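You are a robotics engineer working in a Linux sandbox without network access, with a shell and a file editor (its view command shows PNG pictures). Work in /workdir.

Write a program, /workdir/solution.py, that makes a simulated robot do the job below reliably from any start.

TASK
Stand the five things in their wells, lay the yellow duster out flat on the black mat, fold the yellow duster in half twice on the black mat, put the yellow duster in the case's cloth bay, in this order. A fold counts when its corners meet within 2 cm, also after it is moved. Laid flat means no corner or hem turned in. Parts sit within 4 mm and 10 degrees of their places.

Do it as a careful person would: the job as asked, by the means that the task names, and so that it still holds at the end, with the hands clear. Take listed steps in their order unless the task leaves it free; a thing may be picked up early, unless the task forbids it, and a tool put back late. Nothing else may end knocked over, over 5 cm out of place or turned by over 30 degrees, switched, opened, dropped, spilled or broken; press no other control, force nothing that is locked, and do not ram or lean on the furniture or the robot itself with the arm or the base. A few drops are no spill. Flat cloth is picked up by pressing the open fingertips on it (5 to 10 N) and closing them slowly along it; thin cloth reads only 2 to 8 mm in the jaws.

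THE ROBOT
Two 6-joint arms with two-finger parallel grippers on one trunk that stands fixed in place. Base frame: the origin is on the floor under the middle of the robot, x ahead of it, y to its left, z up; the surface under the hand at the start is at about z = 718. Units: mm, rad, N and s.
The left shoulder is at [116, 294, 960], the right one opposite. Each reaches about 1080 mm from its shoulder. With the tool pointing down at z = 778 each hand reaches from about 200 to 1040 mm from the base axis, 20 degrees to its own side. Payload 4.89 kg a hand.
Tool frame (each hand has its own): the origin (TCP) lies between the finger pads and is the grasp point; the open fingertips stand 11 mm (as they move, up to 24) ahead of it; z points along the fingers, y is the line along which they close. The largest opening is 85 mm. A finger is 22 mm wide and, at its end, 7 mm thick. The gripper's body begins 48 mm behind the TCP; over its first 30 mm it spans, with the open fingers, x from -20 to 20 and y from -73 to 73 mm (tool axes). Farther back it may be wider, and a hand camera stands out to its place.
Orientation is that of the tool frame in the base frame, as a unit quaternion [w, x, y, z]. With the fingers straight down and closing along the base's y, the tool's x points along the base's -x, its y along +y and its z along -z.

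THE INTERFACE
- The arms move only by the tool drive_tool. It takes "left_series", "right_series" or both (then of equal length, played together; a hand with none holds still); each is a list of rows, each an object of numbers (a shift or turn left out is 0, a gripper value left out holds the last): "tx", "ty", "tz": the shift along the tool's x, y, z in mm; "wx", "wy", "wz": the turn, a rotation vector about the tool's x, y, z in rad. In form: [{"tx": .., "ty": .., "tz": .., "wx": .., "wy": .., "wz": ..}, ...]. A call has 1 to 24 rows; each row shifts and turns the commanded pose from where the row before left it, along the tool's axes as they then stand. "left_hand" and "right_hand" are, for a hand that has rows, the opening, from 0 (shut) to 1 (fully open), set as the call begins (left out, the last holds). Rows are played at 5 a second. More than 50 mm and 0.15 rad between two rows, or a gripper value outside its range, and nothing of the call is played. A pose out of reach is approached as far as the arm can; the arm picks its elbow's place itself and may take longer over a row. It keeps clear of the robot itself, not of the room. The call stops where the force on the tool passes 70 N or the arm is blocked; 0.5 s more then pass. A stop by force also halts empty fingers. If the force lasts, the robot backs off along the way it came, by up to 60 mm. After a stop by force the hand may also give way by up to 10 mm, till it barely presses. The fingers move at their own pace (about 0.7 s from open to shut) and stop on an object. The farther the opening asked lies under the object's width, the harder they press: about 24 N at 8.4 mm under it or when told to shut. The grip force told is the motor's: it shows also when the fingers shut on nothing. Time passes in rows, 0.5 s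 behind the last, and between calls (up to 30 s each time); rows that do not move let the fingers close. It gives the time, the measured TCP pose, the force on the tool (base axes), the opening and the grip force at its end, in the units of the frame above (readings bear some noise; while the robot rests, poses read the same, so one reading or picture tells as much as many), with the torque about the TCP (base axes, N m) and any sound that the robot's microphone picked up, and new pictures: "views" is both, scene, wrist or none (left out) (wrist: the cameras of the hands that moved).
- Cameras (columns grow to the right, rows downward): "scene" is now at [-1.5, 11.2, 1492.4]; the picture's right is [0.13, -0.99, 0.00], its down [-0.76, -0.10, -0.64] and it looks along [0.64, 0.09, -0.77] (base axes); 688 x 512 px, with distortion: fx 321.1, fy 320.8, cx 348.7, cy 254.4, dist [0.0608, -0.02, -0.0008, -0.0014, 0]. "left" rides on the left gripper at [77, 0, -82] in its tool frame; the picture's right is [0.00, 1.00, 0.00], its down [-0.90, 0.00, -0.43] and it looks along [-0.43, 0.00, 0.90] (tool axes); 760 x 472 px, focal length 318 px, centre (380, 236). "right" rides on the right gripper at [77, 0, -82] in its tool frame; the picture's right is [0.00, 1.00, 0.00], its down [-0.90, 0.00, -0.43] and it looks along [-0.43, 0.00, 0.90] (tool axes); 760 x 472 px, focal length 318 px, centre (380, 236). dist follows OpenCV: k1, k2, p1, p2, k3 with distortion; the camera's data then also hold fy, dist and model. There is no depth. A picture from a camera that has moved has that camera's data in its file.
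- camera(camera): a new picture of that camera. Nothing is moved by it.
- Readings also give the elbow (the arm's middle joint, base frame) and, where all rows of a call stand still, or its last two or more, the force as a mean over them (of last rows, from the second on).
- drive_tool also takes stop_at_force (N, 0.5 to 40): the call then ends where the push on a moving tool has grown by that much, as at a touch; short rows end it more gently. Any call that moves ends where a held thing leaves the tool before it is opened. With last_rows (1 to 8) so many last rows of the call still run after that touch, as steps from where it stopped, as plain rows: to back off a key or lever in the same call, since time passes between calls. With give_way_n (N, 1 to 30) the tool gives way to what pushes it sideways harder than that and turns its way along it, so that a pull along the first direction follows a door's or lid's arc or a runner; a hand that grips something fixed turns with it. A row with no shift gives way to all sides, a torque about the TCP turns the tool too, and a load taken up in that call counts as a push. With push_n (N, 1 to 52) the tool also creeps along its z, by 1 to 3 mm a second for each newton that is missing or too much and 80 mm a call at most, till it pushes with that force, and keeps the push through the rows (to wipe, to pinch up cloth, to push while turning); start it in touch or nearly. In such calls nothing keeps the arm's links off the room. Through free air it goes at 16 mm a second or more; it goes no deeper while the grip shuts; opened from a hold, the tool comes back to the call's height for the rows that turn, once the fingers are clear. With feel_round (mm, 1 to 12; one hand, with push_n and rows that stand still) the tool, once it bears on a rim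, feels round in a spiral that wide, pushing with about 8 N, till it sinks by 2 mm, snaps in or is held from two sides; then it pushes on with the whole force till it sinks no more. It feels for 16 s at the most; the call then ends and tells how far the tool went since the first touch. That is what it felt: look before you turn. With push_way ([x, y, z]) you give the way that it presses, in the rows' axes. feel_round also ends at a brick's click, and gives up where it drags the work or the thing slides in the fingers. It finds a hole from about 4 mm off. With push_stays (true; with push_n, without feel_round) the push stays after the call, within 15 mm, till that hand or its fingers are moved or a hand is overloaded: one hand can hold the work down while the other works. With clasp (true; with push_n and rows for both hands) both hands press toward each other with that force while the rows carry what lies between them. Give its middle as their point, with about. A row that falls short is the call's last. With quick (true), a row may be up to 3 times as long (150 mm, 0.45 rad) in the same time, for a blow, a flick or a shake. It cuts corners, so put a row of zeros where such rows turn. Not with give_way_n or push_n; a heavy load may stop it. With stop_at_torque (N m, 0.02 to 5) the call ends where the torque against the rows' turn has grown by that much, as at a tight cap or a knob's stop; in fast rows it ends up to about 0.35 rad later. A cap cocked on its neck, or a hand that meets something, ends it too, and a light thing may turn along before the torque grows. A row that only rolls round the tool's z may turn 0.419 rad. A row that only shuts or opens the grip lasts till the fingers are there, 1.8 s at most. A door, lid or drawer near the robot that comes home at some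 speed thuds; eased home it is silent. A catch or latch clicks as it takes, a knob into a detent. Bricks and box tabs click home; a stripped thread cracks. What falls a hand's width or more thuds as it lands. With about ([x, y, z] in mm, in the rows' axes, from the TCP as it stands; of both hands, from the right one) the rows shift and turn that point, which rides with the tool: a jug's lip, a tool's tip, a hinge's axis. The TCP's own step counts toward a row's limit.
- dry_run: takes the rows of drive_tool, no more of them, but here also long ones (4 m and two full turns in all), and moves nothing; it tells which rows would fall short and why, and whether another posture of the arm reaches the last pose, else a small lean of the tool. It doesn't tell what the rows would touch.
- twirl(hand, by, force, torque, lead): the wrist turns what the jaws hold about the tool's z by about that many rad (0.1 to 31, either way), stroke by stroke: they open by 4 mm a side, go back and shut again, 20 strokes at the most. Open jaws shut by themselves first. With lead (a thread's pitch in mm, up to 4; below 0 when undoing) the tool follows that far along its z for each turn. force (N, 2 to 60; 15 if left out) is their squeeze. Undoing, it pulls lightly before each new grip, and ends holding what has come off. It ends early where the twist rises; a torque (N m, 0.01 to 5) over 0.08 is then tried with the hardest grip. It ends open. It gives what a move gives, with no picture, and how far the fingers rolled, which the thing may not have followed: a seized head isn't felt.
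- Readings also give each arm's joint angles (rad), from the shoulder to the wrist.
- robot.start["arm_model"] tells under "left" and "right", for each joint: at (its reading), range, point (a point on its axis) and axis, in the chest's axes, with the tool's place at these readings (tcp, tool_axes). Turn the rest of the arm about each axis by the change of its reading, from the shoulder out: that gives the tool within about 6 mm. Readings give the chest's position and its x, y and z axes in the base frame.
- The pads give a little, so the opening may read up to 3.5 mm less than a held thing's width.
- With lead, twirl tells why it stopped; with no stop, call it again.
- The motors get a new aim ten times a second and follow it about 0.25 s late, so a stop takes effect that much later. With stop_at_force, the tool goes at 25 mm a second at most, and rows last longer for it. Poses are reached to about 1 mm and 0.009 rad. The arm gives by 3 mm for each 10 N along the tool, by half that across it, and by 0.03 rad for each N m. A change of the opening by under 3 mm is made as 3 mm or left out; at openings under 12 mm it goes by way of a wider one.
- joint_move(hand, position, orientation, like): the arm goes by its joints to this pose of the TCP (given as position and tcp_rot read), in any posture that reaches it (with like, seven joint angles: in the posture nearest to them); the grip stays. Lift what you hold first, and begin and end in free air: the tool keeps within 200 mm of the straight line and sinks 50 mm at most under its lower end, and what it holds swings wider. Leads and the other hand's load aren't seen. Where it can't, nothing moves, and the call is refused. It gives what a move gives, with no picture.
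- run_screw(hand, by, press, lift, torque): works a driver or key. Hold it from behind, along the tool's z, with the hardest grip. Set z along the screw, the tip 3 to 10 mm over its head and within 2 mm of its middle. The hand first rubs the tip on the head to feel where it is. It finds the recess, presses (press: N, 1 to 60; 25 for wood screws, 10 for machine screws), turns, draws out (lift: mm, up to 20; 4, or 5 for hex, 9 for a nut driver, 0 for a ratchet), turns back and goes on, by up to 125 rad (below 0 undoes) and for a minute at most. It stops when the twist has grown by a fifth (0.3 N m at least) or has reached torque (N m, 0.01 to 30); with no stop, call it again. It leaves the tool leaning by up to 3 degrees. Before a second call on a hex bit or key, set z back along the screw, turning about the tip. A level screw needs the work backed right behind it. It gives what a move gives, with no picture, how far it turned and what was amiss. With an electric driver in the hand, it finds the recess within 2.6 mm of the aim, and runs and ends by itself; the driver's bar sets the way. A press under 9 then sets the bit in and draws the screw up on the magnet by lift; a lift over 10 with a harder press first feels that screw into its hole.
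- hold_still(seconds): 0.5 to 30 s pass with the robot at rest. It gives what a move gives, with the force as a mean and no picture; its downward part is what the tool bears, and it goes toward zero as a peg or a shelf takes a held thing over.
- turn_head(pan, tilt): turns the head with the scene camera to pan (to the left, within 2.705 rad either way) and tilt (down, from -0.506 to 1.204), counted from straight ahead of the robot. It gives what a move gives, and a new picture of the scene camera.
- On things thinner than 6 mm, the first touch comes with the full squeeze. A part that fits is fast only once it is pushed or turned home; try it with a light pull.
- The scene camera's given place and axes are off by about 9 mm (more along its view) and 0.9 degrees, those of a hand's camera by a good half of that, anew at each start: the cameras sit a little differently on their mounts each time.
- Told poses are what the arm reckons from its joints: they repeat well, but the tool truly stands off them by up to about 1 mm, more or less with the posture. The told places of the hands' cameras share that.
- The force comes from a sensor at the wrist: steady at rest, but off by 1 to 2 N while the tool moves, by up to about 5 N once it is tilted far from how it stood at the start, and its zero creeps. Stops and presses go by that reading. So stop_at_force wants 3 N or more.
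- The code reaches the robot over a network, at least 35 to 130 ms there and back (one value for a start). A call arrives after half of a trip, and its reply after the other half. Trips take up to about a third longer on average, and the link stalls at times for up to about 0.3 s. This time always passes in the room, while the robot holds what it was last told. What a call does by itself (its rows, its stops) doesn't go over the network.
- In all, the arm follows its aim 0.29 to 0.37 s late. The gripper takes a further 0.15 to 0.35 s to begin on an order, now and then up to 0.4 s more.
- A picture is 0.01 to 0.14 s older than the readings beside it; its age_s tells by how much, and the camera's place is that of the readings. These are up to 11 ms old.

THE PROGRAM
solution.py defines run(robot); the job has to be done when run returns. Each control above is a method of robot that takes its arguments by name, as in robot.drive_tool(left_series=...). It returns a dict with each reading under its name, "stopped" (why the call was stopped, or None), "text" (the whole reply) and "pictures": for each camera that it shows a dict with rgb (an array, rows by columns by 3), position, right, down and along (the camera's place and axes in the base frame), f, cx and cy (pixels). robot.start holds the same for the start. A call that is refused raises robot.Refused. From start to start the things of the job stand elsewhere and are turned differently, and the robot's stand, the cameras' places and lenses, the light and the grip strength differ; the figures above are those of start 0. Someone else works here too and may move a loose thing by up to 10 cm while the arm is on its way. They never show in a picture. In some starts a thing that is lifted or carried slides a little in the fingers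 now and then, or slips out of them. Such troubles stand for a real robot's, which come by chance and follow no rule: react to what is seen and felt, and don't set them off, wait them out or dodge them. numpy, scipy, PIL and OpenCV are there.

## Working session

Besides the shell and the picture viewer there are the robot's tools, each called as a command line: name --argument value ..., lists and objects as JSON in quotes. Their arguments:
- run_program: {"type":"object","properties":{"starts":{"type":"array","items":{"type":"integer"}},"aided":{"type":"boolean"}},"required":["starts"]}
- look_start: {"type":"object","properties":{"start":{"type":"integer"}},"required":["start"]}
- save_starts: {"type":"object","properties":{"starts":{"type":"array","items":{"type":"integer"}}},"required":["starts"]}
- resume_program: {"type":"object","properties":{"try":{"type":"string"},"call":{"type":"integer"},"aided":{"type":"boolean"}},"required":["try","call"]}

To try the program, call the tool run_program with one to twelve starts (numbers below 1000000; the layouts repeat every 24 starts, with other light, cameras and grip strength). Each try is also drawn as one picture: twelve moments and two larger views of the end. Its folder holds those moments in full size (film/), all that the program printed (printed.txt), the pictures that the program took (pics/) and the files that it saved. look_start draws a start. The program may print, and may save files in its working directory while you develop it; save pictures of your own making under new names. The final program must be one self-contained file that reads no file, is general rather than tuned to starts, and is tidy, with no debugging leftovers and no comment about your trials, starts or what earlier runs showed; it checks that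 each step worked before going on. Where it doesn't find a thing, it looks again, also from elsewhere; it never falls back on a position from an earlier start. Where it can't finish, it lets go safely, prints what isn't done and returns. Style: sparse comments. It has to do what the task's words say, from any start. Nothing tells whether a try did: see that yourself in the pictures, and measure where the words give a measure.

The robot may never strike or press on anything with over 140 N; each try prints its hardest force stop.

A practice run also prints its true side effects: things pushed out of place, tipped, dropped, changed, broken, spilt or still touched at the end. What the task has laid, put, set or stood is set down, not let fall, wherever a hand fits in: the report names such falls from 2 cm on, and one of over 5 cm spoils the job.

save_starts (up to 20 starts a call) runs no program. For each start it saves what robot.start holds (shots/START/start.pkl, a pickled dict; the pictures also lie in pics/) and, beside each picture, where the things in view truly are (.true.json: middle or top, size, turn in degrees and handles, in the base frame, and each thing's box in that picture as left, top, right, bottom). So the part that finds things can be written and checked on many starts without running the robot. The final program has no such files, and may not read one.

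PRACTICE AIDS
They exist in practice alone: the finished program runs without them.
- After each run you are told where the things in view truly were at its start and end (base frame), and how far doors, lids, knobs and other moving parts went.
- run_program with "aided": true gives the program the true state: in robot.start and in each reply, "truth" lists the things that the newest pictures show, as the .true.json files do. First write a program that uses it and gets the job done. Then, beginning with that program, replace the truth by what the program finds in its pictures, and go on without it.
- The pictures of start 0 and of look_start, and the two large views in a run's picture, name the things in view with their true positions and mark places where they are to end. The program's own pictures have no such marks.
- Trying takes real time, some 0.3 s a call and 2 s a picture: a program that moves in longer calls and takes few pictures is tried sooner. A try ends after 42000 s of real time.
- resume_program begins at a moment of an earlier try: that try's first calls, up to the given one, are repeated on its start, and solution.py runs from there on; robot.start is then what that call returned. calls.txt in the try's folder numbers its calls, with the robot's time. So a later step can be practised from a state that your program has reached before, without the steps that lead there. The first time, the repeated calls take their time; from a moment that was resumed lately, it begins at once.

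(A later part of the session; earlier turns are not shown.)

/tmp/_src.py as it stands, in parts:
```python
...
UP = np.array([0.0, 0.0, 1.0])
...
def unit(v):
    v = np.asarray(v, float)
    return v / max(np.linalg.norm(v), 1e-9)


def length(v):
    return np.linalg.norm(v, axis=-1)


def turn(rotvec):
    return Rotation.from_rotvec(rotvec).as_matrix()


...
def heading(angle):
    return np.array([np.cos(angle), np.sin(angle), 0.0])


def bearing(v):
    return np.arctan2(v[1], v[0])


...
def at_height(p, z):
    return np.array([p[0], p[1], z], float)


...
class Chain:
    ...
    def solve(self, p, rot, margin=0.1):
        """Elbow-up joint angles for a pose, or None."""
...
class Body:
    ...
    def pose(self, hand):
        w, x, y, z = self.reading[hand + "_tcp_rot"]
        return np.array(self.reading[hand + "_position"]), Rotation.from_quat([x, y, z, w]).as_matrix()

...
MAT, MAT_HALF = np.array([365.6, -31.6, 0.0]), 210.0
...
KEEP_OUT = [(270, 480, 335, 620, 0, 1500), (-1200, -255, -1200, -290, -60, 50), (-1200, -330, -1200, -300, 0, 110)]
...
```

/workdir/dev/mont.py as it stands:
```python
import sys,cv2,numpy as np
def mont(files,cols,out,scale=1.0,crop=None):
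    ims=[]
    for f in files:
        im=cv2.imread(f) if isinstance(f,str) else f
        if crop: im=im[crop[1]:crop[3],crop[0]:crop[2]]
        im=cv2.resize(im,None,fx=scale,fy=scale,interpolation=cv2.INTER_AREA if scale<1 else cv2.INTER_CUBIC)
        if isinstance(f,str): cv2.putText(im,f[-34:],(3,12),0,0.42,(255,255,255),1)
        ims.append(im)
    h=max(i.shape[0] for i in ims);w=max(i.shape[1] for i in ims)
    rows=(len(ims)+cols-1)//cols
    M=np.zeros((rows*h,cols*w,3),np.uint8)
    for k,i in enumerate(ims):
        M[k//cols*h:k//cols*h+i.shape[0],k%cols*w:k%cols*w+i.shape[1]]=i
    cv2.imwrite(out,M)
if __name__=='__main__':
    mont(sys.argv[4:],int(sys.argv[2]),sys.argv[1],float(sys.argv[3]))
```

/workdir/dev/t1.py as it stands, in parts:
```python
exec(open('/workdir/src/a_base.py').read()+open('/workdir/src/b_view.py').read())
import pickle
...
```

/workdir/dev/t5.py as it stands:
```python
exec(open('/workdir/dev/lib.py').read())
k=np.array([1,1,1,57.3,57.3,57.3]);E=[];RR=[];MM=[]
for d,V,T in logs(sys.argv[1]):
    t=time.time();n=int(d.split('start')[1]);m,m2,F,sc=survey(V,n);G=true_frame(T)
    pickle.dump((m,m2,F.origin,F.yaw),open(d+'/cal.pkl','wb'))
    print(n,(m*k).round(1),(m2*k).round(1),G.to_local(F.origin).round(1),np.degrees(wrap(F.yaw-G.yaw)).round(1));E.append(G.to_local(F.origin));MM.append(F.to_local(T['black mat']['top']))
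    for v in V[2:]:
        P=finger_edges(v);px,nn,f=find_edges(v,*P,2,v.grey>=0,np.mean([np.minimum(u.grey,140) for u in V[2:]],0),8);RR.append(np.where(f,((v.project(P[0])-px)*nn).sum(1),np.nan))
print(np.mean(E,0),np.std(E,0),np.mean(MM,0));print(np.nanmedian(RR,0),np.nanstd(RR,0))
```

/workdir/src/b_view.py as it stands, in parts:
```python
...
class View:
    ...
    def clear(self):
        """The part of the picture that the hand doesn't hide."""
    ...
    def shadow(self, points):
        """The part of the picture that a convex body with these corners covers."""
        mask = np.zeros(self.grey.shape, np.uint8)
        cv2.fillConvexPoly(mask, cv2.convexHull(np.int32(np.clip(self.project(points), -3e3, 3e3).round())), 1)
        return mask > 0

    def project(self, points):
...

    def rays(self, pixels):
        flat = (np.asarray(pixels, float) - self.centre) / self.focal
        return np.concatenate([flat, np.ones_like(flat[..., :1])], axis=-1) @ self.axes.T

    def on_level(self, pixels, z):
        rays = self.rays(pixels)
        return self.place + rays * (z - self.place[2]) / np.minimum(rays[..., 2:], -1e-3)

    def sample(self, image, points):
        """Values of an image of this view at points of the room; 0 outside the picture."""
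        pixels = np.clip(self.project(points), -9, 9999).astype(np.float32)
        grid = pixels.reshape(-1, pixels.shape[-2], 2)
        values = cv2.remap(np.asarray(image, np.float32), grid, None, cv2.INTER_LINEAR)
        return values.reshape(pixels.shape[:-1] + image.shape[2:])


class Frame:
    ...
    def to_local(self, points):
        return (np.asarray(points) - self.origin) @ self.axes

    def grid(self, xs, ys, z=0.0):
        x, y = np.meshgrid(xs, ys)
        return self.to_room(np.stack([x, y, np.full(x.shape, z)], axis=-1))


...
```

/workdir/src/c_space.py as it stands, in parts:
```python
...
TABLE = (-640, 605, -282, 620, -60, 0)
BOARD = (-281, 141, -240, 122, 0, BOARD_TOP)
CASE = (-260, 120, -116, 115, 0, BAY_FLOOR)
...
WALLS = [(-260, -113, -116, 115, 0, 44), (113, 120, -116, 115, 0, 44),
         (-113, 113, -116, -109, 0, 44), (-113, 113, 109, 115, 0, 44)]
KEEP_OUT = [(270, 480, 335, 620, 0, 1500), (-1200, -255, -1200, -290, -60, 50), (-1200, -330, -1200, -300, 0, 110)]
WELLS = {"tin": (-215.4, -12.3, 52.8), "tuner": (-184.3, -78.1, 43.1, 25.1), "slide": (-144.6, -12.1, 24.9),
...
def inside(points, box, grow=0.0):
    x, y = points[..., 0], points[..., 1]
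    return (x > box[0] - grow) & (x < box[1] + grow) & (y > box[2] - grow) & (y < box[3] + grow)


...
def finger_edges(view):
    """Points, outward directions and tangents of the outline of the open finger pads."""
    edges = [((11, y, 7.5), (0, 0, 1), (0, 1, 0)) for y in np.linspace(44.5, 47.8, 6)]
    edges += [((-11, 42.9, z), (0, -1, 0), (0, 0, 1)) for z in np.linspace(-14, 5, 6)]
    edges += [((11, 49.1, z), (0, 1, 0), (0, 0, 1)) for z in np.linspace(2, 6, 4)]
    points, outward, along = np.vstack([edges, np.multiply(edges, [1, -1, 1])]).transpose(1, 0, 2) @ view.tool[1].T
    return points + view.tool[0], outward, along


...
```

View /workdir/dev/m1.png

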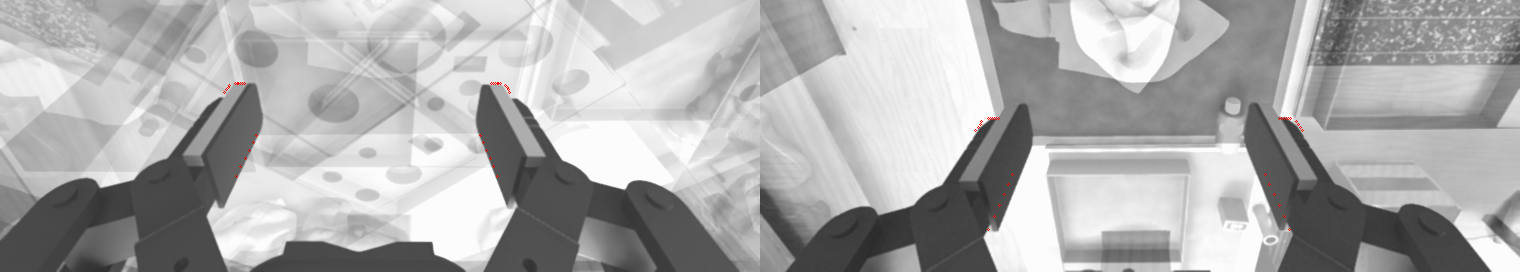

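```bash
cd /workdir && sed -i 's/np.linspace(-14, 5, 6)/np.linspace(-20, 5, 12)/' src/c_space.py && python3 dev/t5.py '019*' | head -13 | tail -7
cat > src/d_things.py <<'EOF'


# ---------------------------------------------------------------- the five things

SIZES = {"cleaner": (38, 38, 85), "oil": (29, 29, 68), "tuner": (42, 24, 46), "tin": (52, 52, 40),
         "slide": (24, 24, 60)}
# Round things as convex parts, each a list of (radius, height); the first part is the coloured one.
PROFILES = {"cleaner": [[(19, 0.5), (19, 66.5), (16, 70)], [(10, 70), (10, 85)]],
            "oil": [[(14.5, 0.5), (14.5, 53), (12, 56)], [(7.5, 56), (7.5, 68)]],
            "tin": [[(26, 0.5), (26, 36.5), (23.5, 39.5)]],
            "slide": [[(12, 0), (12, 60)]]}
TOP_RINGS = {"tin": 22.5, "slide": 9.5}


def ramp(value, low, high):
    return np.clip((value - low) / (high - low), 0, 1)


def tint(name, colours):
    """How much white-balanced colours look like those of a thing, from 0 to 1."""
    logs = np.log(colours + 12)
    a, b = logs[..., 0] - logs[..., 1], logs[..., 1] - logs[..., 2]
    if name == "cleaner":
        return ramp(-b, 0.08, 0.2) * ramp(-a, -0.08, 0.02)
    if name == "oil":
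        return ramp(-a, 0.03, 0.18) * ramp(b, 0.08, 0.16)
    if name == "tuner":
        return ramp(-b, 0.1, 0.22) * ramp(a, 0.06, 0.16)
    if name == "tin":
        return ramp(a + 0.3 * b, 0.42, 0.55) * ramp(b, 0.06, 0.14) * ramp(a - b, -0.3, -0.05)
    return ramp(b, 0.27, 0.42) * ramp(b - a, -0.18, -0.03) * ramp(a, -0.05, 0.05)


def ground_level(points):
    level = np.where(inside(points, TABLE), 0.0, -200.0)
    for box in [BOARD, CASE] + WALLS:
        level[inside(points, box)] = box[5]
    return level


class Thing:
    """One of the five things at a pose."""

    def __init__(self, name, middle, axes):
        self.name, self.middle, self.axes = name, np.asarray(middle, float), axes
        self.half = np.array(SIZES[name]) / 2
        self.round = name in PROFILES

    def solid(self):
        return self.middle, self.axes, self.half, self.round

    def moved(self, shift, rot):
        return Thing(self.name, shift + rot @ self.middle, rot @ self.axes)

    def to_room(self, local):
        return self.middle + np.asarray(local) @ self.axes.T

    def skin(self, parts=None, around=12, levels=4):
        """Points all over its surface."""
        if not self.round:
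            cube = np.array(list(itertools.product(np.linspace(-1, 1, levels + 1), repeat=3)))
            return self.to_room(cube[np.sum(np.abs(cube) == 1, axis=1) >= 2] * self.half)
        ring = np.array([heading(a) for a in np.linspace(0, 2 * np.pi, around, endpoint=False)])
        rings = [ring * r + UP * (z - self.half[2]) for part in PROFILES[self.name][:parts]
                 for r, z in list(np.linspace(part[0], part[1], levels)) + part[2:]]
        return self.to_room(np.vstack(rings))

    def outline(self, eye, spacing=5.0):
        """The edges seen from eye, as points and tangents."""
        eye = (eye - self.middle) @ self.axes + UP * self.half[2]
        edges = []
        if self.round:
            parts = PROFILES[self.name]
            for part in parts:
                edges += [(points[seen], along[seen]) for points, along in lathe_edges(part, eye, spacing)
                          for seen in [~hidden(points, eye, [other for other in parts if other is not part])]]
            if self.name in TOP_RINGS and eye[2] > 2 * self.half[2] + 0.2 * length(eye[:2]):
                edges.append(circle(TOP_RINGS[self.name], 2 * self.half[2], spacing * 0.7))
        else:
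            eye = eye - UP * self.half[2]
            for (i, j, k), sj, sk in itertools.product(((0, 1, 2), (1, 2, 0), (2, 0, 1)), (-1, 1), (-1, 1)):
                if (eye[j] * sj > self.half[j]) != (eye[k] * sk > self.half[k]):
                    points = np.zeros((int(2 * self.half[i] / spacing), 3))
                    points[:, i] = np.linspace(-1, 1, len(points)) * (self.half[i] - 3)
                    points[:, j], points[:, k] = sj * (self.half[j] - 0.4), sk * (self.half[k] - 0.4)
                    edges.append((points + UP * self.half[2], np.tile(np.eye(3)[i], (len(points), 1))))
        points, along = (np.vstack(part) for part in zip(*edges))
        return self.to_room(points - UP * self.half[2]), along @ self.axes.T


def circle(radius, z, spacing):
    angles = np.linspace(0, 2 * np.pi, int(2 * np.pi * radius / spacing), endpoint=False)
    ring = np.column_stack([np.cos(angles), np.sin(angles), 0 * angles])
    return ring * radius + UP * z, ring[:, [1, 0, 2]] * [-1, 1, 0]


def lathe_edges(profile, eye, spacing):
    """The outline of a convex round part: its rims where one side of them is seen, and its two flanks."""
    corners = np.array([(0, profile[0][1])] + profile + [(0, profile[-1][1])], float)
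    normals = np.diff(corners, axis=0)[:, ::-1] * [1, -1]
    for (radius, z), below, above in zip(profile, normals, normals[1:]):
        points, along = circle(radius, z, spacing)
        sight = np.column_stack([points[:, :2] @ eye[:2] / radius - radius, eye[2] - points[:, 2]])
        edge = (sight @ below > 0) != (sight @ above > 0)
        yield points[edge], along[edge]
    (radius, low), (_, high) = profile[:2]
    for side in (-1, 1) if length(eye[:2]) > radius * 1.2 else ():
        count = int((high - low) * length(unit(eye)[:2]) / spacing)
        flank = heading(bearing(eye) + side * np.arccos(radius / length(eye[:2]))) * radius
        yield flank + UP * np.linspace(low + 2, high - 2, count)[:, None], np.tile(UP, (count, 1))


def hidden(points, eye, parts):
    sight = (eye - points) / length(eye - points)[:, None]
    probes = points + sight * np.array([2, 5, 9, 14, 22, 35])[:, None, None]
    covered = np.zeros(len(points), bool)
    for part in parts:
        covered |= np.any((length(probes[..., :2]) < part[0][0]) & (probes[..., 2] > part[0][1])
                          & (probes[..., 2] < part[-1][1]), axis=0)
    return covered


class Evidence:
    """What one picture tells about one of the things."""

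    def __init__(self, view, name, white, bench, others=()):
        self.view = view
        colours = view.smooth * np.float32(white.mean() / white)
        logs = np.log(colours + 25)
        self.tint = tint(name, colours).astype(np.float32)
        self.layers = np.dstack([logs.mean(axis=2), 2 * (logs[..., 0] - logs[..., 1]),
                                 2 * (logs[..., 1] - logs[..., 2])])
        dx, dy = (cv2.Sobel(self.layers, cv2.CV_32F, *order) / 8 for order in ((1, 0), (0, 1)))
        self.tensor = np.dstack([np.sum(a * b, axis=2) for a, b in ((dx, dx), (dx, dy), (dy, dy))])
        self.usable = view.clear.copy()
        for other in others:
            self.usable &= ~view.shadow(other.skin())
        rows, columns = np.indices(view.grey.shape)
        self.over_table = inside(bench.to_local(view.on_level(np.dstack([columns, rows]), bench.origin[2])), TABLE, -6)

    def lines(self, thing, spacing):
        """Outline points, their pixels and their outward normals in the picture."""
        points, along = thing.outline(self.view.place, spacing)
        pixels = self.view.project(points)
        normals = (self.view.project(points + along) - pixels)[:, ::-1] * [1, -1]
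        return points, pixels, normals / np.maximum(length(normals), 1e-9)[:, None]

    def scores(self, thing, shifts):
        """For shifted copies of a thing: how well edges and colour fit, and how much of it is in view."""
        _, pixels, normals = self.lines(thing, 5.0)
        middle = self.view.project(thing.middle)
        slides = self.view.project(thing.middle + shifts)[:, None] - middle
        hull = cv2.convexHull(np.float32(self.view.project(thing.skin(1, levels=2))))[:, 0]
        hull = np.vstack([hull, (hull + np.roll(hull, 1, axis=0)) / 2])
        centre = (hull.min(axis=0) + hull.max(axis=0)) / 2

        def at(places):
            spots = np.clip((places + slides).round().astype(int), 0, np.array(self.tint.shape[::-1]) - 1)
            return spots[..., 1], spots[..., 0]

        def mean(values, weights):
            return np.sum(values * weights, axis=1) / (weights.sum(axis=1) + 2)

        spots = at(pixels)
        tensor, seen = self.tensor[spots], self.usable[spots]
        across = np.sum(tensor * np.column_stack([normals[:, 0] ** 2, 2 * normals.prod(axis=1), normals[:, 1] ** 2]), 2)
        edges = mean((across / (tensor[..., 0] + tensor[..., 2] + 0.04 ** 2)) ** 2, seen)
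        inner = at(np.vstack([centre + (hull - centre) * k for k in (0.75, 0.92)]))
        outer = at(centre + (hull - centre) * 1.3)
        colour = mean(self.tint[inner], self.usable[inner]) - mean(self.tint[outer], self.usable[outer])
        return 0.65 * edges + 0.35 * colour, seen.mean(axis=1)

    def edges(self, thing, reach):
        """Outline points, the pixels of the edges found near them, and the normals there."""
        points, pixels, normals = self.lines(thing, 2.5)
        steps = np.arange(-reach - 1, reach + 1.01, 0.25)
        lines = np.clip(pixels[:, None] + steps[:, None] * normals[:, None], -9, 9999).astype(np.float32)
        profile = cv2.remap(self.layers, lines, None, cv2.INTER_CUBIC)
        slope = length(ndimage.gaussian_filter1d(profile, 2.0, axis=1, order=1, mode="nearest")) * 4
        peaks = slope * (slope == ndimage.maximum_filter1d(slope, 5, axis=1)) * (np.abs(steps) < reach)
        best = (np.sqrt(peaks) * (1 - 0.5 * (steps / reach) ** 2)).argmax(axis=1)
        pixels = pixels + steps[best][:, None] * normals
        spots = np.clip(pixels.round().astype(int), 0, np.array(self.tint.shape[::-1]) - 1)
        found = self.usable[spots[:, 1], spots[:, 0]] & (peaks[np.arange(len(best)), best] > 0.025)
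        return points[found], pixels[found], normals[found]


def fitness(evidence, thing, shifts=np.zeros((1, 3))):
    scores, shares = np.array([e.scores(thing, shifts) for e in evidence]).transpose(1, 0, 2)
    return np.sum(scores * shares, axis=0) / (shares.sum(axis=0) + 0.1 * len(evidence))


def snap(evidence, thing, reaches, leeway=(10, 10, 10, 0.3, 0.3, 0.3), axes=np.eye(3)):
    """Draws a thing's outline onto the edges in the pictures. leeway is its likely error along and about axes."""
    def varied(x):
        return Thing(thing.name, thing.middle + axes @ (x * leeway)[:3], turn(axes @ (x * leeway)[3:]) @ thing.axes)

    def errors(x):
        now = varied(x)
        return np.concatenate([np.sum((view.project(now.to_room(local)) - pixels) * normals, axis=1)
                               for view, local, pixels, normals in edges])

    x = np.zeros(6)
    for reach in reaches:
        now = varied(x)
        edges = [(e.view, (points - now.middle) @ now.axes, pixels, normals) for e in evidence
                 for points, pixels, normals in [e.edges(now, max(2, reach * e.view.scale(now.middle)))]]
        for _ in range(4):
            miss = errors(x)
            slopes = np.column_stack([(errors(x + step) - miss) / 1e-3 for step in np.eye(6) * 1e-3])
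            weighted = slopes.T / (1 + (miss / max(0.7, reach / 2)) ** 2)
            x = x - np.linalg.solve(weighted @ slopes + np.eye(6), weighted @ miss + x)
    return varied(x)


def attitudes(name):
    """Ways in which a thing may stand, lean or lie."""
    if name in PROFILES:
        rings = ((0, 1), (0.2, 6), (0.42, 10), (1.15, 20), (1.36, 20), (1.57, 24), (1.8, 20), (np.pi, 1))
        return [turn(heading(a) * tilt) for tilt, count in rings[:6 if name == "slide" else 8]
                for a in np.linspace(0, 2 * np.pi, count, endpoint=False)]
    leans = [np.eye(3)] + [turn(heading(a * np.pi / 2) * tilt) for a in range(4) for tilt in (0.27, 0.52)]
    rests = [np.eye(3), turn([np.pi / 2, 0, 0]), turn([0, np.pi / 2, 0])]
    return [lean @ turn(UP * a) @ rest for lean in leans for rest in rests for a in np.arange(12) * np.pi / 12]


def likely_spots(evidence, name, bench):
    """Places on the bench where the pictures agree on a patch of a thing's colour."""
    xs, ys = np.arange(-560, 580, 4.0), np.arange(-310, 220, 4.0)
    points = np.array([bench.grid(xs, ys, z) for z in (15, 30, 45, 60, 75)])
    total, count = 0, 0
    for e in evidence:
        values = e.view.sample(e.tint * e.usable * np.where(e.over_table, 1, 0.3), points)
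        near, wide = (ndimage.uniform_filter(values, (1, n, n)) for n in (SIZES[name][1] // 4 | 1, 25))
        total = total + np.sqrt(np.maximum(near - 1.3 * wide, 0))
        count = count + e.view.sample(e.usable, points)
    votes = total / (count + 0.5)
    for _ in range(4):
        best = np.unravel_index(votes.argmax(), votes.shape)
        if votes[best] < 0.1:
            return
        yield points[best]
        votes[length((points - points[best])[..., :2]) < 45] = 0


def find_thing(evidence, name, bench):
    """The pose that explains the pictures best, and its score."""
    ticks = np.arange(-21, 21.1, 3)
    offsets = bench.grid(ticks, ticks).reshape(-1, 3) - bench.origin
    best = (0.0, None)
    for spot in likely_spots(evidence, name, bench):
        tries = []
        for attitude in attitudes(name):
            thing = Thing(name, spot, bench.axes @ attitude)
            skin = bench.to_local(thing.skin() + offsets[:, None])
            shifts = offsets + UP * (ground_level(skin) - skin[..., 2]).max(axis=1)[:, None]
            scores = fitness(evidence, thing, shifts)
            tries.append((scores.max(), thing.moved(shifts[scores.argmax()], np.eye(3))))
        for _, thing in sorted(tries, key=lambda pair: -pair[0])[:8]:
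            thing = snap(evidence, thing, (4, 3, 2, 1))
            best = max(best, (fitness(evidence, thing)[0], thing), key=lambda pair: pair[0])
        if best[0] > 0.55:
            break
    return best
EOF
python3 - <<'EOF'
s=open('src/b_view.py').read()
s=s.replace('''    def rays(self''','''    def scale(self, point):
        """Pixels per mm at a point."""
        return self.focal[0] / max((point - self.place) @ self.axes[:, 2], 60)

    def rays(self''')
open('src/b_view.py','w').write(s)
EOF
cat >> dev/lib.py <<'EOF'
NAMES={'cleaner':'gloss cleaner bottle','oil':'string oil bottle','tuner':'pocket tuner','tin':'fret paste tin','slide':'brass slide'}
def draw(v,th,size=110,k=2):
    c=v.project(th.middle);im=cv2.resize(cv2.getRectSubPix(v.rgb[...,::-1].copy(),(size,size),tuple(map(float,np.clip(c,0,2000)))),None,fx=k,fy=k,interpolation=cv2.INTER_CUBIC)
    for u in v.project(th.outline(v.place,3)[0]):
        q=np.int32(((u-c+size/2)*k-.5).round())
        if 0<=q.min() and q.max()<len(im): im[q[1],q[0]]=255,255,0
    return im
EOF
cat > dev/t8.py <<'EOF'
exec(open('/workdir/dev/lib.py').read())
for d,V,T,F in logs(sys.argv[1],True):
    white=np.median(V[2].sample(V[2].smooth,F.grid(np.arange(-200,0,10),np.arange(200,260,10))).reshape(-1,3),0)
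    VV=[V[2],V[3],V[5]];found={};o=[];t0=time.time()
    for name in SIZES:
        E=[Evidence(v,name,white,F,found.values()) for v in VV]
        s,th=find_thing(E,name,F);t=T[NAMES[name]]
        if th is None: o.append(name+' none');continue
        found[name]=th
        o.append('%s %.2f %4.1f t%d/%d'%(name[:3],s,length(th.middle-t['centre']),np.degrees(np.arccos(th.axes[2,2])),t['tilt']))
    print(d[-3:],' | '.join(o),round(time.time()-t0))
    pickle.dump({k:(t.middle,t.axes) for k,t in found.items()},open(d+'/found.pkl','wb'))
EOF
python3 dev/t8.py '019*'
```

```text
14 [ 3.4  2.7 -7.3 -0.7  0.  -0.2] [ 0.5 -4.6 -7.5  0.1 -0.   0.3] [-0.2 -0.3 -0.5] -0.1
16 [ 0.1  5.3 -1.7 -0.1  0.3  0.2] [-3.4  2.2  2.9  0.1  0.2 -0. ] [-0.6 -0.4 -0.6] -0.4
19 [-2.5 -5.7  7.7 -0.3 -0.1 -0. ] [ 1.3  2.3  0.6 -0.2  0.2  0.2] [ 0.2 -0.2  0.7] -0.2
21 [-1.8 -2.   7.9  0.2  0.1  0.4] [-0.6 -1.3 -8.7 -0.  -1.1  0.4] [-1.1 -1.2  1.2] 0.3
22 [-2.5  2.6  0.2  0.4 -0.3 -0.3] [ 1.6  3.5  6.3  0.2 -0.2 -0.3] [-0.3  0.1 -0.2] -0.1
23 [ 0.2 -0.3 -1.8 -0.3  0.1 -0.1] [ 3.  -2.   8.3  0.2  0.4  0. ] [-0.3 -0.9  0.3] 0.0
[-0.32 -0.43 -0.01] [0.44 0.51 0.54] [365.45 -31.98   0.01]
rt1 cle 0.72  1.9 t0/0 | oil 0.69  2.4 t0/0 | tun 0.65  1.0 t1/0 | tin 0.46 681.0 t31/20 | sli 0.67  0.5 t1/0 10
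rt2 cle 0.70  1.4 t0/0 | oil 0.69  1.2 t0/0 | tun 0.75  1.4 t1/0 | tin 0.37 804.3 t31/22 | sli 0.32 952.9 t96/0 8
rt3 cle 0.73  1.3 t0/0 | oil 0.72 12.0 t179/0 | tun 0.71  1.9 t1/0 | tin 0.26 305.7 t88/0 | sli 0.66  0.9 t1/0 7
rt5 cle 0.74  2.0 t0/0 | oil 0.66  1.2 t0/0 | tun 0.73  1.0 t0/0 | tin 0.61  0.5 t2/0 | sli 0.69  1.0 t0/0 11
t10 cle 0.76  1.5 t0/0 | oil 0.74  0.8 t1/0 | tun 0.75  1.8 t1/0 | tin 0.27 108.1 t85/0 | sli 0.35 919.0 t30/91 9
t11 cle 0.59  4.7 t7/0 | oil 0.67  1.1 t65/66 | tun 0.76  1.4 t0/0 | tin 0.58  2.2 t3/0 | sli 0.56  2.7 t4/0 7
t14 cle 0.66 12.4 t92/90 | oil 0.78  0.7 t0/0 | tun 0.77  0.9 t0/0 | tin 0.52  2.4 t167/17 | sli 0.55 369.9 t84/0 8
t16 cle 0.73  2.3 t0/0 | oil 0.69  2.2 t0/0 | tun 0.56  3.9 t8/0 | tin 0.26 108.8 t88/17 | sli 0.35 514.2 t74/0 9
t19 cle 0.59  1.9 t0/0 | oil 0.69  2.3 t0/0 | tun 0.77  1.6 t0/0 | tin 0.27 227.2 t86/0 | sli 0.26 182.8 t62/0 9
t21 cle 0.71  2.2 t0/0 | oil 0.74  1.9 t0/0 | tun 0.70  0.9 t89/90 | tin 0.44 687.2 t30/20 | sli 0.42 686.9 t72/0 10
t22 cle 0.74  1.7 t0/0 | oil 0.63  1.4 t90/90 | tun 0.71  0.4 t1/0 | tin 0.27 282.2 t94/0 | sli 0.42  0.6 t0/0 10
t23 cle 0.74  1.2 t0/0 | oil 0.74  1.4 t0/0 | tun 0.69  1.8 t78/29 | tin 0.30 795.8 t93/0 | sli 0.61  1.1 t0/0 10
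```

```bash
cd /workdir && python3 - <<'EOF'
s=open('src/d_things.py').read()
s=s.replace('''    def outline(self, eye''','''    def crown(self, eye):
        """Points of the cap, lid, display or bore that are seen from eye."""
        eye = (eye - self.middle) @ self.axes + UP * self.half[2]
        points = np.array([(-1, -1, 0), (-1, 1, 0), (1, -1, 0), (1, 1, 0)]) * self.half
        parts = PROFILES.get(self.name, ())
        if len(parts) > 1:
            points = points * 0.2 + UP * (2 * self.half[2] - 4)
            seen = ~hidden(points, eye, parts[:1])
        else:
            points = points * (0.35 if self.round else np.array([0.72, 0.4, 0])) + UP * 2 * self.half[2]
            seen = np.full(4, eye[2] > 2 * self.half[2] + 0.25 * length(eye[:2]))
        return self.to_room(points[seen] - UP * self.half[2])

    def twins(self):
        """Poses in which its coloured part fills about the same room."""
        if not self.round:
            return [Thing(self.name, self.middle, self.axes @ turn([0, k * np.pi / 2, 0])) for k in (1, 2, 3)]
        cap = 2 * self.half[2] - PROFILES[self.name][0][-1][1]
        return [Thing(self.name, self.to_room(-UP * cap), self.axes @ turn([np.pi, 0, 0]))]

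    def outline(self, eye''')
s=s.replace('''        self.over_table = inside(bench.to_local(view.on_level(np.dstack([columns, rows]), bench.origin[2])), TABLE, -6)
''','''        self.telling = self.usable.copy()
        if name in ("tin", "slide"):
            # The floor and the duster have much the same colours as these two.
            over_table = inside(bench.to_local(view.on_level(np.dstack([columns, rows]), bench.origin[2])), TABLE, -8)
            blobs, _ = ndimage.label(over_table & (yellowness(colours) > 0.3))
            large = np.bincount(blobs.ravel()) > 5000 * view.scale(bench.to_room(MAT)) ** 2
            self.telling &= over_table & ~ndimage.binary_dilation(large[blobs] & (blobs > 0), iterations=3)
        bright = colours.max(axis=2) / white.mean()
        self.crown = {"cleaner": ramp(bright, 0.5, 0.8), "tin": 1}.get(name, ramp(-bright, -0.7, -0.45))
        self.crown = self.crown * (1 if name == "slide" else 1 - self.tint)
''')
s=s.replace('''        colour = mean(self.tint[inner], self.usable[inner]) - mean(self.tint[outer], self.usable[outer])
        return 0.65 * edges + 0.35 * colour, seen.mean(axis=1)''','''        colour = mean(self.tint[inner], self.telling[inner]) - mean(self.tint[outer], self.telling[outer])
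        top = at(self.view.project(thing.crown(self.view.place)))
        return 0.6 * edges + 0.35 * colour + 0.2 * mean(self.crown[top] - 0.5, self.usable[top]), seen.mean(axis=1)''')
s=s.replace('''def ground_level''','''def yellowness(colours):
    return (colours[..., :2].min(axis=-1) - colours[..., 2]) / (colours.max(axis=-1) + 10)


def ground_level''')
s=s.replace("e.tint * e.usable * np.where(e.over_table, 1, 0.3)","e.tint * e.telling").replace("(SIZES[name][1] // 4 | 1, 25)","(SIZES[name][1] // 4 | 1, 31)").replace("near - 1.3 * wide","near - wide")
s=s.replace('''        for _, thing in sorted(tries, key=lambda pair: -pair[0])[:8]:
            thing = snap(evidence, thing, (4, 3, 2, 1))
            best = max(best, (fitness(evidence, thing)[0], thing), key=lambda pair: pair[0])
        if best[0] > 0.55:
            break
    return best
''','''        leaders = [thing for _, thing in tries[:1] + sorted(tries, key=lambda pair: -pair[0])[:7]]
        best = max([best] + [judged(thing) for thing in leaders], key=lambda pair: pair[0])
        best = max([best] + [judged(thing) for thing in best[1].twins()], key=lambda pair: pair[0])
        if best[0] > 0.6:
            break
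    return best
''').replace('''    best = (0.0, None)
    for spot''','''    best = (-1.0, None)
    for spot''').replace('''and its score."""
''','''and its score."""
    def judged(guess):
        fitted = snap(evidence, guess, (4, 3, 2, 1))
        points = bench.to_local(fitted.skin(around=24, levels=12))
        hover = abs((points[:, 2] - ground_level(points)).min())
        return fitness(evidence, fitted)[0] - 0.15 * ramp(hover, 3, 25) + 0.02 * fitted.axes[2, 2], fitted

''')
open('src/d_things.py','w').write(s)
EOF
python3 dev/t8.py '019*'
cat > dev/t6.py <<'EOF'
exec(open('/workdir/dev/lib.py').read())
ims=[]
for d,V,T,F in logs('019_start5',True):
  for v in (V[2],V[6]):
    im=v.sample(v.rgb,F.grid(np.arange(-650,650,1.),np.arange(200,-400,-1.)))[...,::-1].astype(np.uint8).copy()
    for B in [TABLE,BOARD,CASE[:5]+(44,)]+KEEP_OUT[1:]:
        P=F.to_room([(max(B[i],-600),min(max(B[j],-500),300),B[5]) for i,j in((0,2),(0,3),(1,3),(1,2))]);P=F.to_local(v.place+(P-v.place)*((F.origin[2]-v.place[2])/(P[:,2:]-v.place[2])))
        cv2.polylines(im,[np.int32(np.c_[P[:,0]+650,200-P[:,1]].round())],True,(0,255,0))
    ims.append(im)
ims[0][:,830:]=ims[1][:,830:]
cv2.imwrite('/workdir/dev/m1.png',ims[0])
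EOF
python3 dev/t6.py
```

```text
rt1 cle 0.75  1.9 t0/0 | oil 0.66  2.4 t0/0 | tun 0.65  1.0 t1/0 | tin 0.44 679.3 t31/20 | sli 0.65  0.5 t1/0 9
rt2 cle 0.74  1.4 t0/0 | oil 0.71  1.2 t0/0 | tun 0.71  1.5 t1/0 | tin 0.21 117.3 t89/22 | sli 0.31 928.0 t79/0 9
rt3 cle 0.76  1.3 t0/0 | oil 0.70  2.0 t0/0 | tun 0.68  1.9 t1/0 | tin 0.27 363.1 t80/0 | sli 0.35 11.9 t21/0 10
rt5 cle 0.77  2.0 t0/0 | oil 0.68  1.2 t0/0 | tun 0.72  0.9 t0/0 | tin 0.63  0.4 t1/0 | sli 0.73  1.0 t0/0 10
t10 cle 0.80  1.5 t0/0 | oil 0.64  1.3 t3/0 | tun 0.73  1.8 t1/0 | tin 0.39 858.6 t30/0 | sli 0.64  1.1 t88/91 10
t11 cle 0.63  7.7 t1/0 | oil 0.69  1.1 t65/66 | tun 0.74  1.4 t0/0 | tin 0.62  2.2 t3/0 | sli 0.60  1.6 t1/0 8
t14 cle 0.63 20.4 t90/90 | oil 0.82  0.7 t0/0 | tun 0.73  0.9 t0/0 | tin 0.53  1.5 t12/17 | sli 0.76  0.4 t0/0 10
t16 cle 0.76  2.3 t0/0 | oil 0.71  2.2 t0/0 | tun 0.52  3.9 t8/0 | tin 0.63  1.3 t16/17 | sli 0.69  0.5 t0/0 12
t19 cle 0.62  1.9 t0/0 | oil 0.71  2.3 t0/0 | tun 0.76  1.6 t0/0 | tin 0.23 222.4 t85/0 | sli 0.77  1.5 t0/0 9
t21 cle 0.74  2.2 t0/0 | oil 0.74  1.8 t0/0 | tun 0.66  0.9 t89/90 | tin 0.43 687.2 t30/20 | sli 0.71  2.7 t0/0 9
t22 cle 0.76  1.7 t0/0 | oil 0.64  0.9 t88/90 | tun 0.69  0.4 t1/0 | tin 0.31 277.4 t95/0 | sli 0.32  1.3 t1/0 11
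t23 cle 0.78  1.2 t0/0 | oil 0.78  1.4 t0/0 | tun 0.73  0.9 t28/29 | tin 0.62  2.1 t0/0 | sli 0.64  1.1 t0/0 8
```

View /workdir/dev/m1.png

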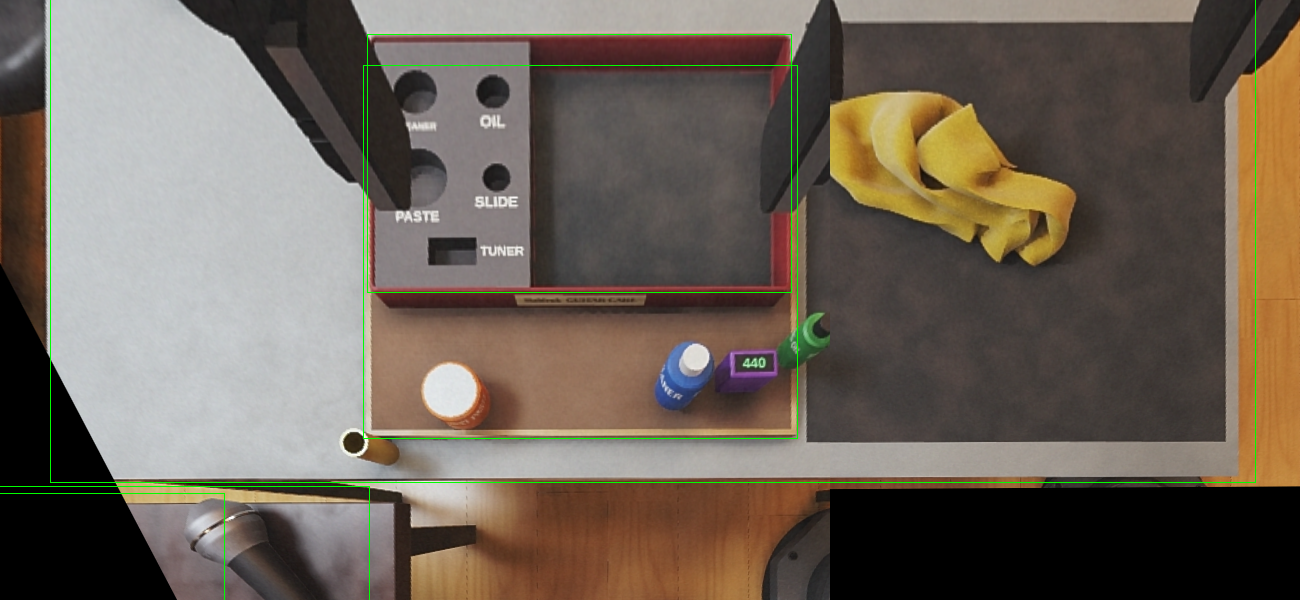

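```bash
cd /workdir && sed -i 's/^TABLE = .*/TABLE = (-604, 588, -278, 620, -60, 0)/; s/^BOARD = .*/BOARD = (-280, 140, -239, 121, 0, BOARD_TOP)/; s/(-1200, -255, -1200, -290, -60, 50)/(-1200, -215, -1200, -298, -60, 48)/' src/c_space.py && python3 dev/t8.py '019*'
cat > dev/t9.py <<'EOF'
exec(open('/workdir/dev/lib.py').read())
ims=[]
for d,V,T,F in logs('019*',True):
    for k,(m,a) in pickle.load(open(d+'/found.pkl','rb')).items():
        if 3<length(m-T[NAMES[k]]['centre'])<40 or (d.endswith('t16')and k in('oil','cleaner','tin')): ims+=[draw(V[i],Thing(k,m,a)) for i in (2,3,5)]
mont(ims,9,'/workdir/dev/m1.png')
EOF
python3 dev/t9.py
```

```text
rt1 cle 0.75  1.9 t0/0 | oil 0.66  2.4 t0/0 | tun 0.65  1.0 t1/0 | tin 0.67  2.0 t19/20 | sli 0.65  0.5 t1/0 8
rt2 cle 0.74  1.4 t0/0 | oil 0.71  1.2 t0/0 | tun 0.71  1.5 t1/0 | tin 0.59  0.9 t21/22 | sli 0.63  1.4 t0/0 10
rt3 cle 0.76  1.3 t0/0 | oil 0.70  2.0 t0/0 | tun 0.68  1.9 t1/0 | tin 0.46  1.7 t2/0 | sli 0.71  0.8 t1/0 8
rt5 cle 0.77  2.0 t0/0 | oil 0.68  1.2 t0/0 | tun 0.72  0.9 t0/0 | tin 0.63  0.4 t1/0 | sli 0.73  1.0 t0/0 10
t10 cle 0.80  1.5 t0/0 | oil 0.74  1.6 t0/0 | tun 0.73  1.8 t1/0 | tin 0.65  1.1 t1/0 | sli 0.64  1.1 t91/91 9
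t11 cle 0.63  5.2 t8/0 | oil 0.69  1.1 t65/66 | tun 0.74  1.4 t0/0 | tin 0.62  2.2 t3/0 | sli 0.50 12.5 t22/0 7
t14 cle 0.63 20.4 t90/90 | oil 0.82  0.7 t0/0 | tun 0.73  0.9 t0/0 | tin 0.53  1.5 t12/17 | sli 0.75  0.4 t0/0 10
t16 cle 0.76  2.3 t0/0 | oil 0.71  2.2 t0/0 | tun 0.52  3.9 t8/0 | tin 0.64  1.3 t16/17 | sli 0.69  0.5 t0/0 12
t19 cle 0.62  1.9 t0/0 | oil 0.71  2.3 t0/0 | tun 0.76  1.6 t0/0 | tin 0.64  1.4 t0/0 | sli 0.77  1.5 t0/0 9
t21 cle 0.74  2.2 t0/0 | oil 0.74  1.8 t0/0 | tun 0.66  0.9 t89/90 | tin 0.65  3.3 t19/20 | sli 0.31 175.6 t4/0 10
t22 cle 0.76  1.7 t0/0 | oil 0.64  0.9 t88/90 | tun 0.69  0.4 t1/0 | tin 0.63  0.9 t1/0 | sli 0.66  0.5 t1/0 9
t23 cle 0.78  1.2 t0/0 | oil 0.78  1.4 t0/0 | tun 0.73  0.9 t28/29 | tin 0.62  2.1 t0/0 | sli 0.64  1.1 t0/0 9
```

View /workdir/dev/m1.png

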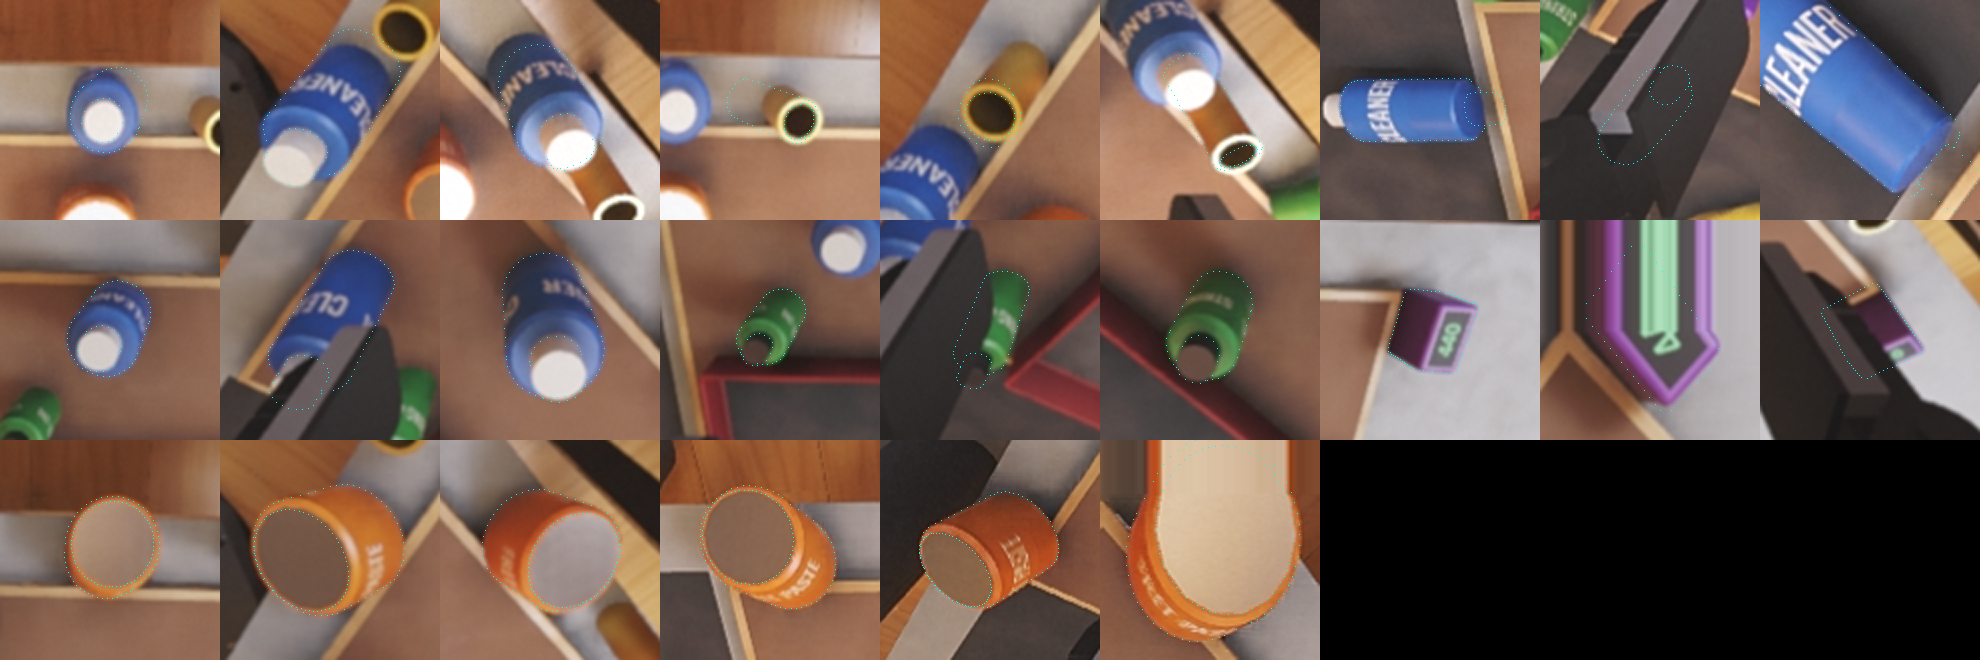

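```bash
cd /workdir && cat > dev/t10.py <<'EOF'
exec(open('/workdir/dev/lib.py').read())
for name in sys.argv[1:]:
    D=[]
    for d,V,T,F in logs('019*',True):
        white=np.array([190,180,175.]);t=T[NAMES[name]];m,a=pickle.load(open(d+'/found.pkl','rb'))[name]
        if t['tilt'] or length(m-t['centre'])>3: continue
        g=12*round((t['foot_top_z'][0]-F.origin[2])/12)
        E=[Evidence(V[i],name,white,F) for i in (2,3,5,6)]
        for e in E: e.layers=e.tint=e.crown=e.view.smooth=e.view.rgb=None
        D.append([E,at_height(m,F.origin[2]+g+SIZES[name][2]/2)])
    def one(E,m):
        s=0
        for e in E:
            P,px,n=e.lines(Thing(name,m,np.eye(3)),2.);t=e.view.sample(e.tensor,P)
            s+=np.mean(np.minimum(np.sqrt(np.abs((t*np.c_[n[:,0]**2,2*n.prod(1),n[:,1]**2]).sum(1))),.3))
        return s
    PROFILES[name]=P=[[list(q) for q in p] for p in PROFILES[name]]
    groups=[[(0,0,0),(0,1,0)],[(0,0,1)],[(0,1,1)]]
    if len(P[0])>2: groups+=[[(0,2,0)],[(0,2,1)]+([(1,0,1)] if len(P)>1 else [])]
    if len(P)>1: groups+=[[(1,0,0),(1,1,0)],[(1,1,1)]]
    if name in TOP_RINGS: groups.append(None)
    def bump(g,x):
        if g is None: TOP_RINGS[name]+=x;return
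        for i,j,k in g: P[i][j][k]+=x
    for st in (1,.5,.25,.15):
        for d in D: d[1]=max((d[1]+np.array([x,y,0])*st/2 for x in(-1,0,1) for y in(-1,0,1)),key=lambda m:one(d[0],m))
        for g in groups:
            sc=[]
            for x in np.arange(-3,4)*st: bump(g,x);sc.append(sum(one(*d) for d in D));bump(g,-x)
            bump(g,(np.argmax(sc)-3)*st)
    print(name,len(D),[np.round(p,2).tolist() for p in P],TOP_RINGS.get(name))
EOF
python3 dev/t10.py cleaner oil & python3 dev/t10.py tin slide; wait
```

```text
tin 7 [[[25.75, 1.75], [25.75, 32.1], [24.25, 39.75]]] 23.65
slide 9 [[[10.15, -1.3], [10.15, 57.5]]] 9.15
cleaner 10 [[[18.85, 2.1], [18.85, 69.0], [17.85, 70.0]], [[10.0, 70.0], [10.0, 86.0]]] None
oil 10 [[[14.5, 2.5], [14.5, 53.0], [13.0, 56.0]], [[7.5, 56.0], [7.5, 68.5]]] None
```

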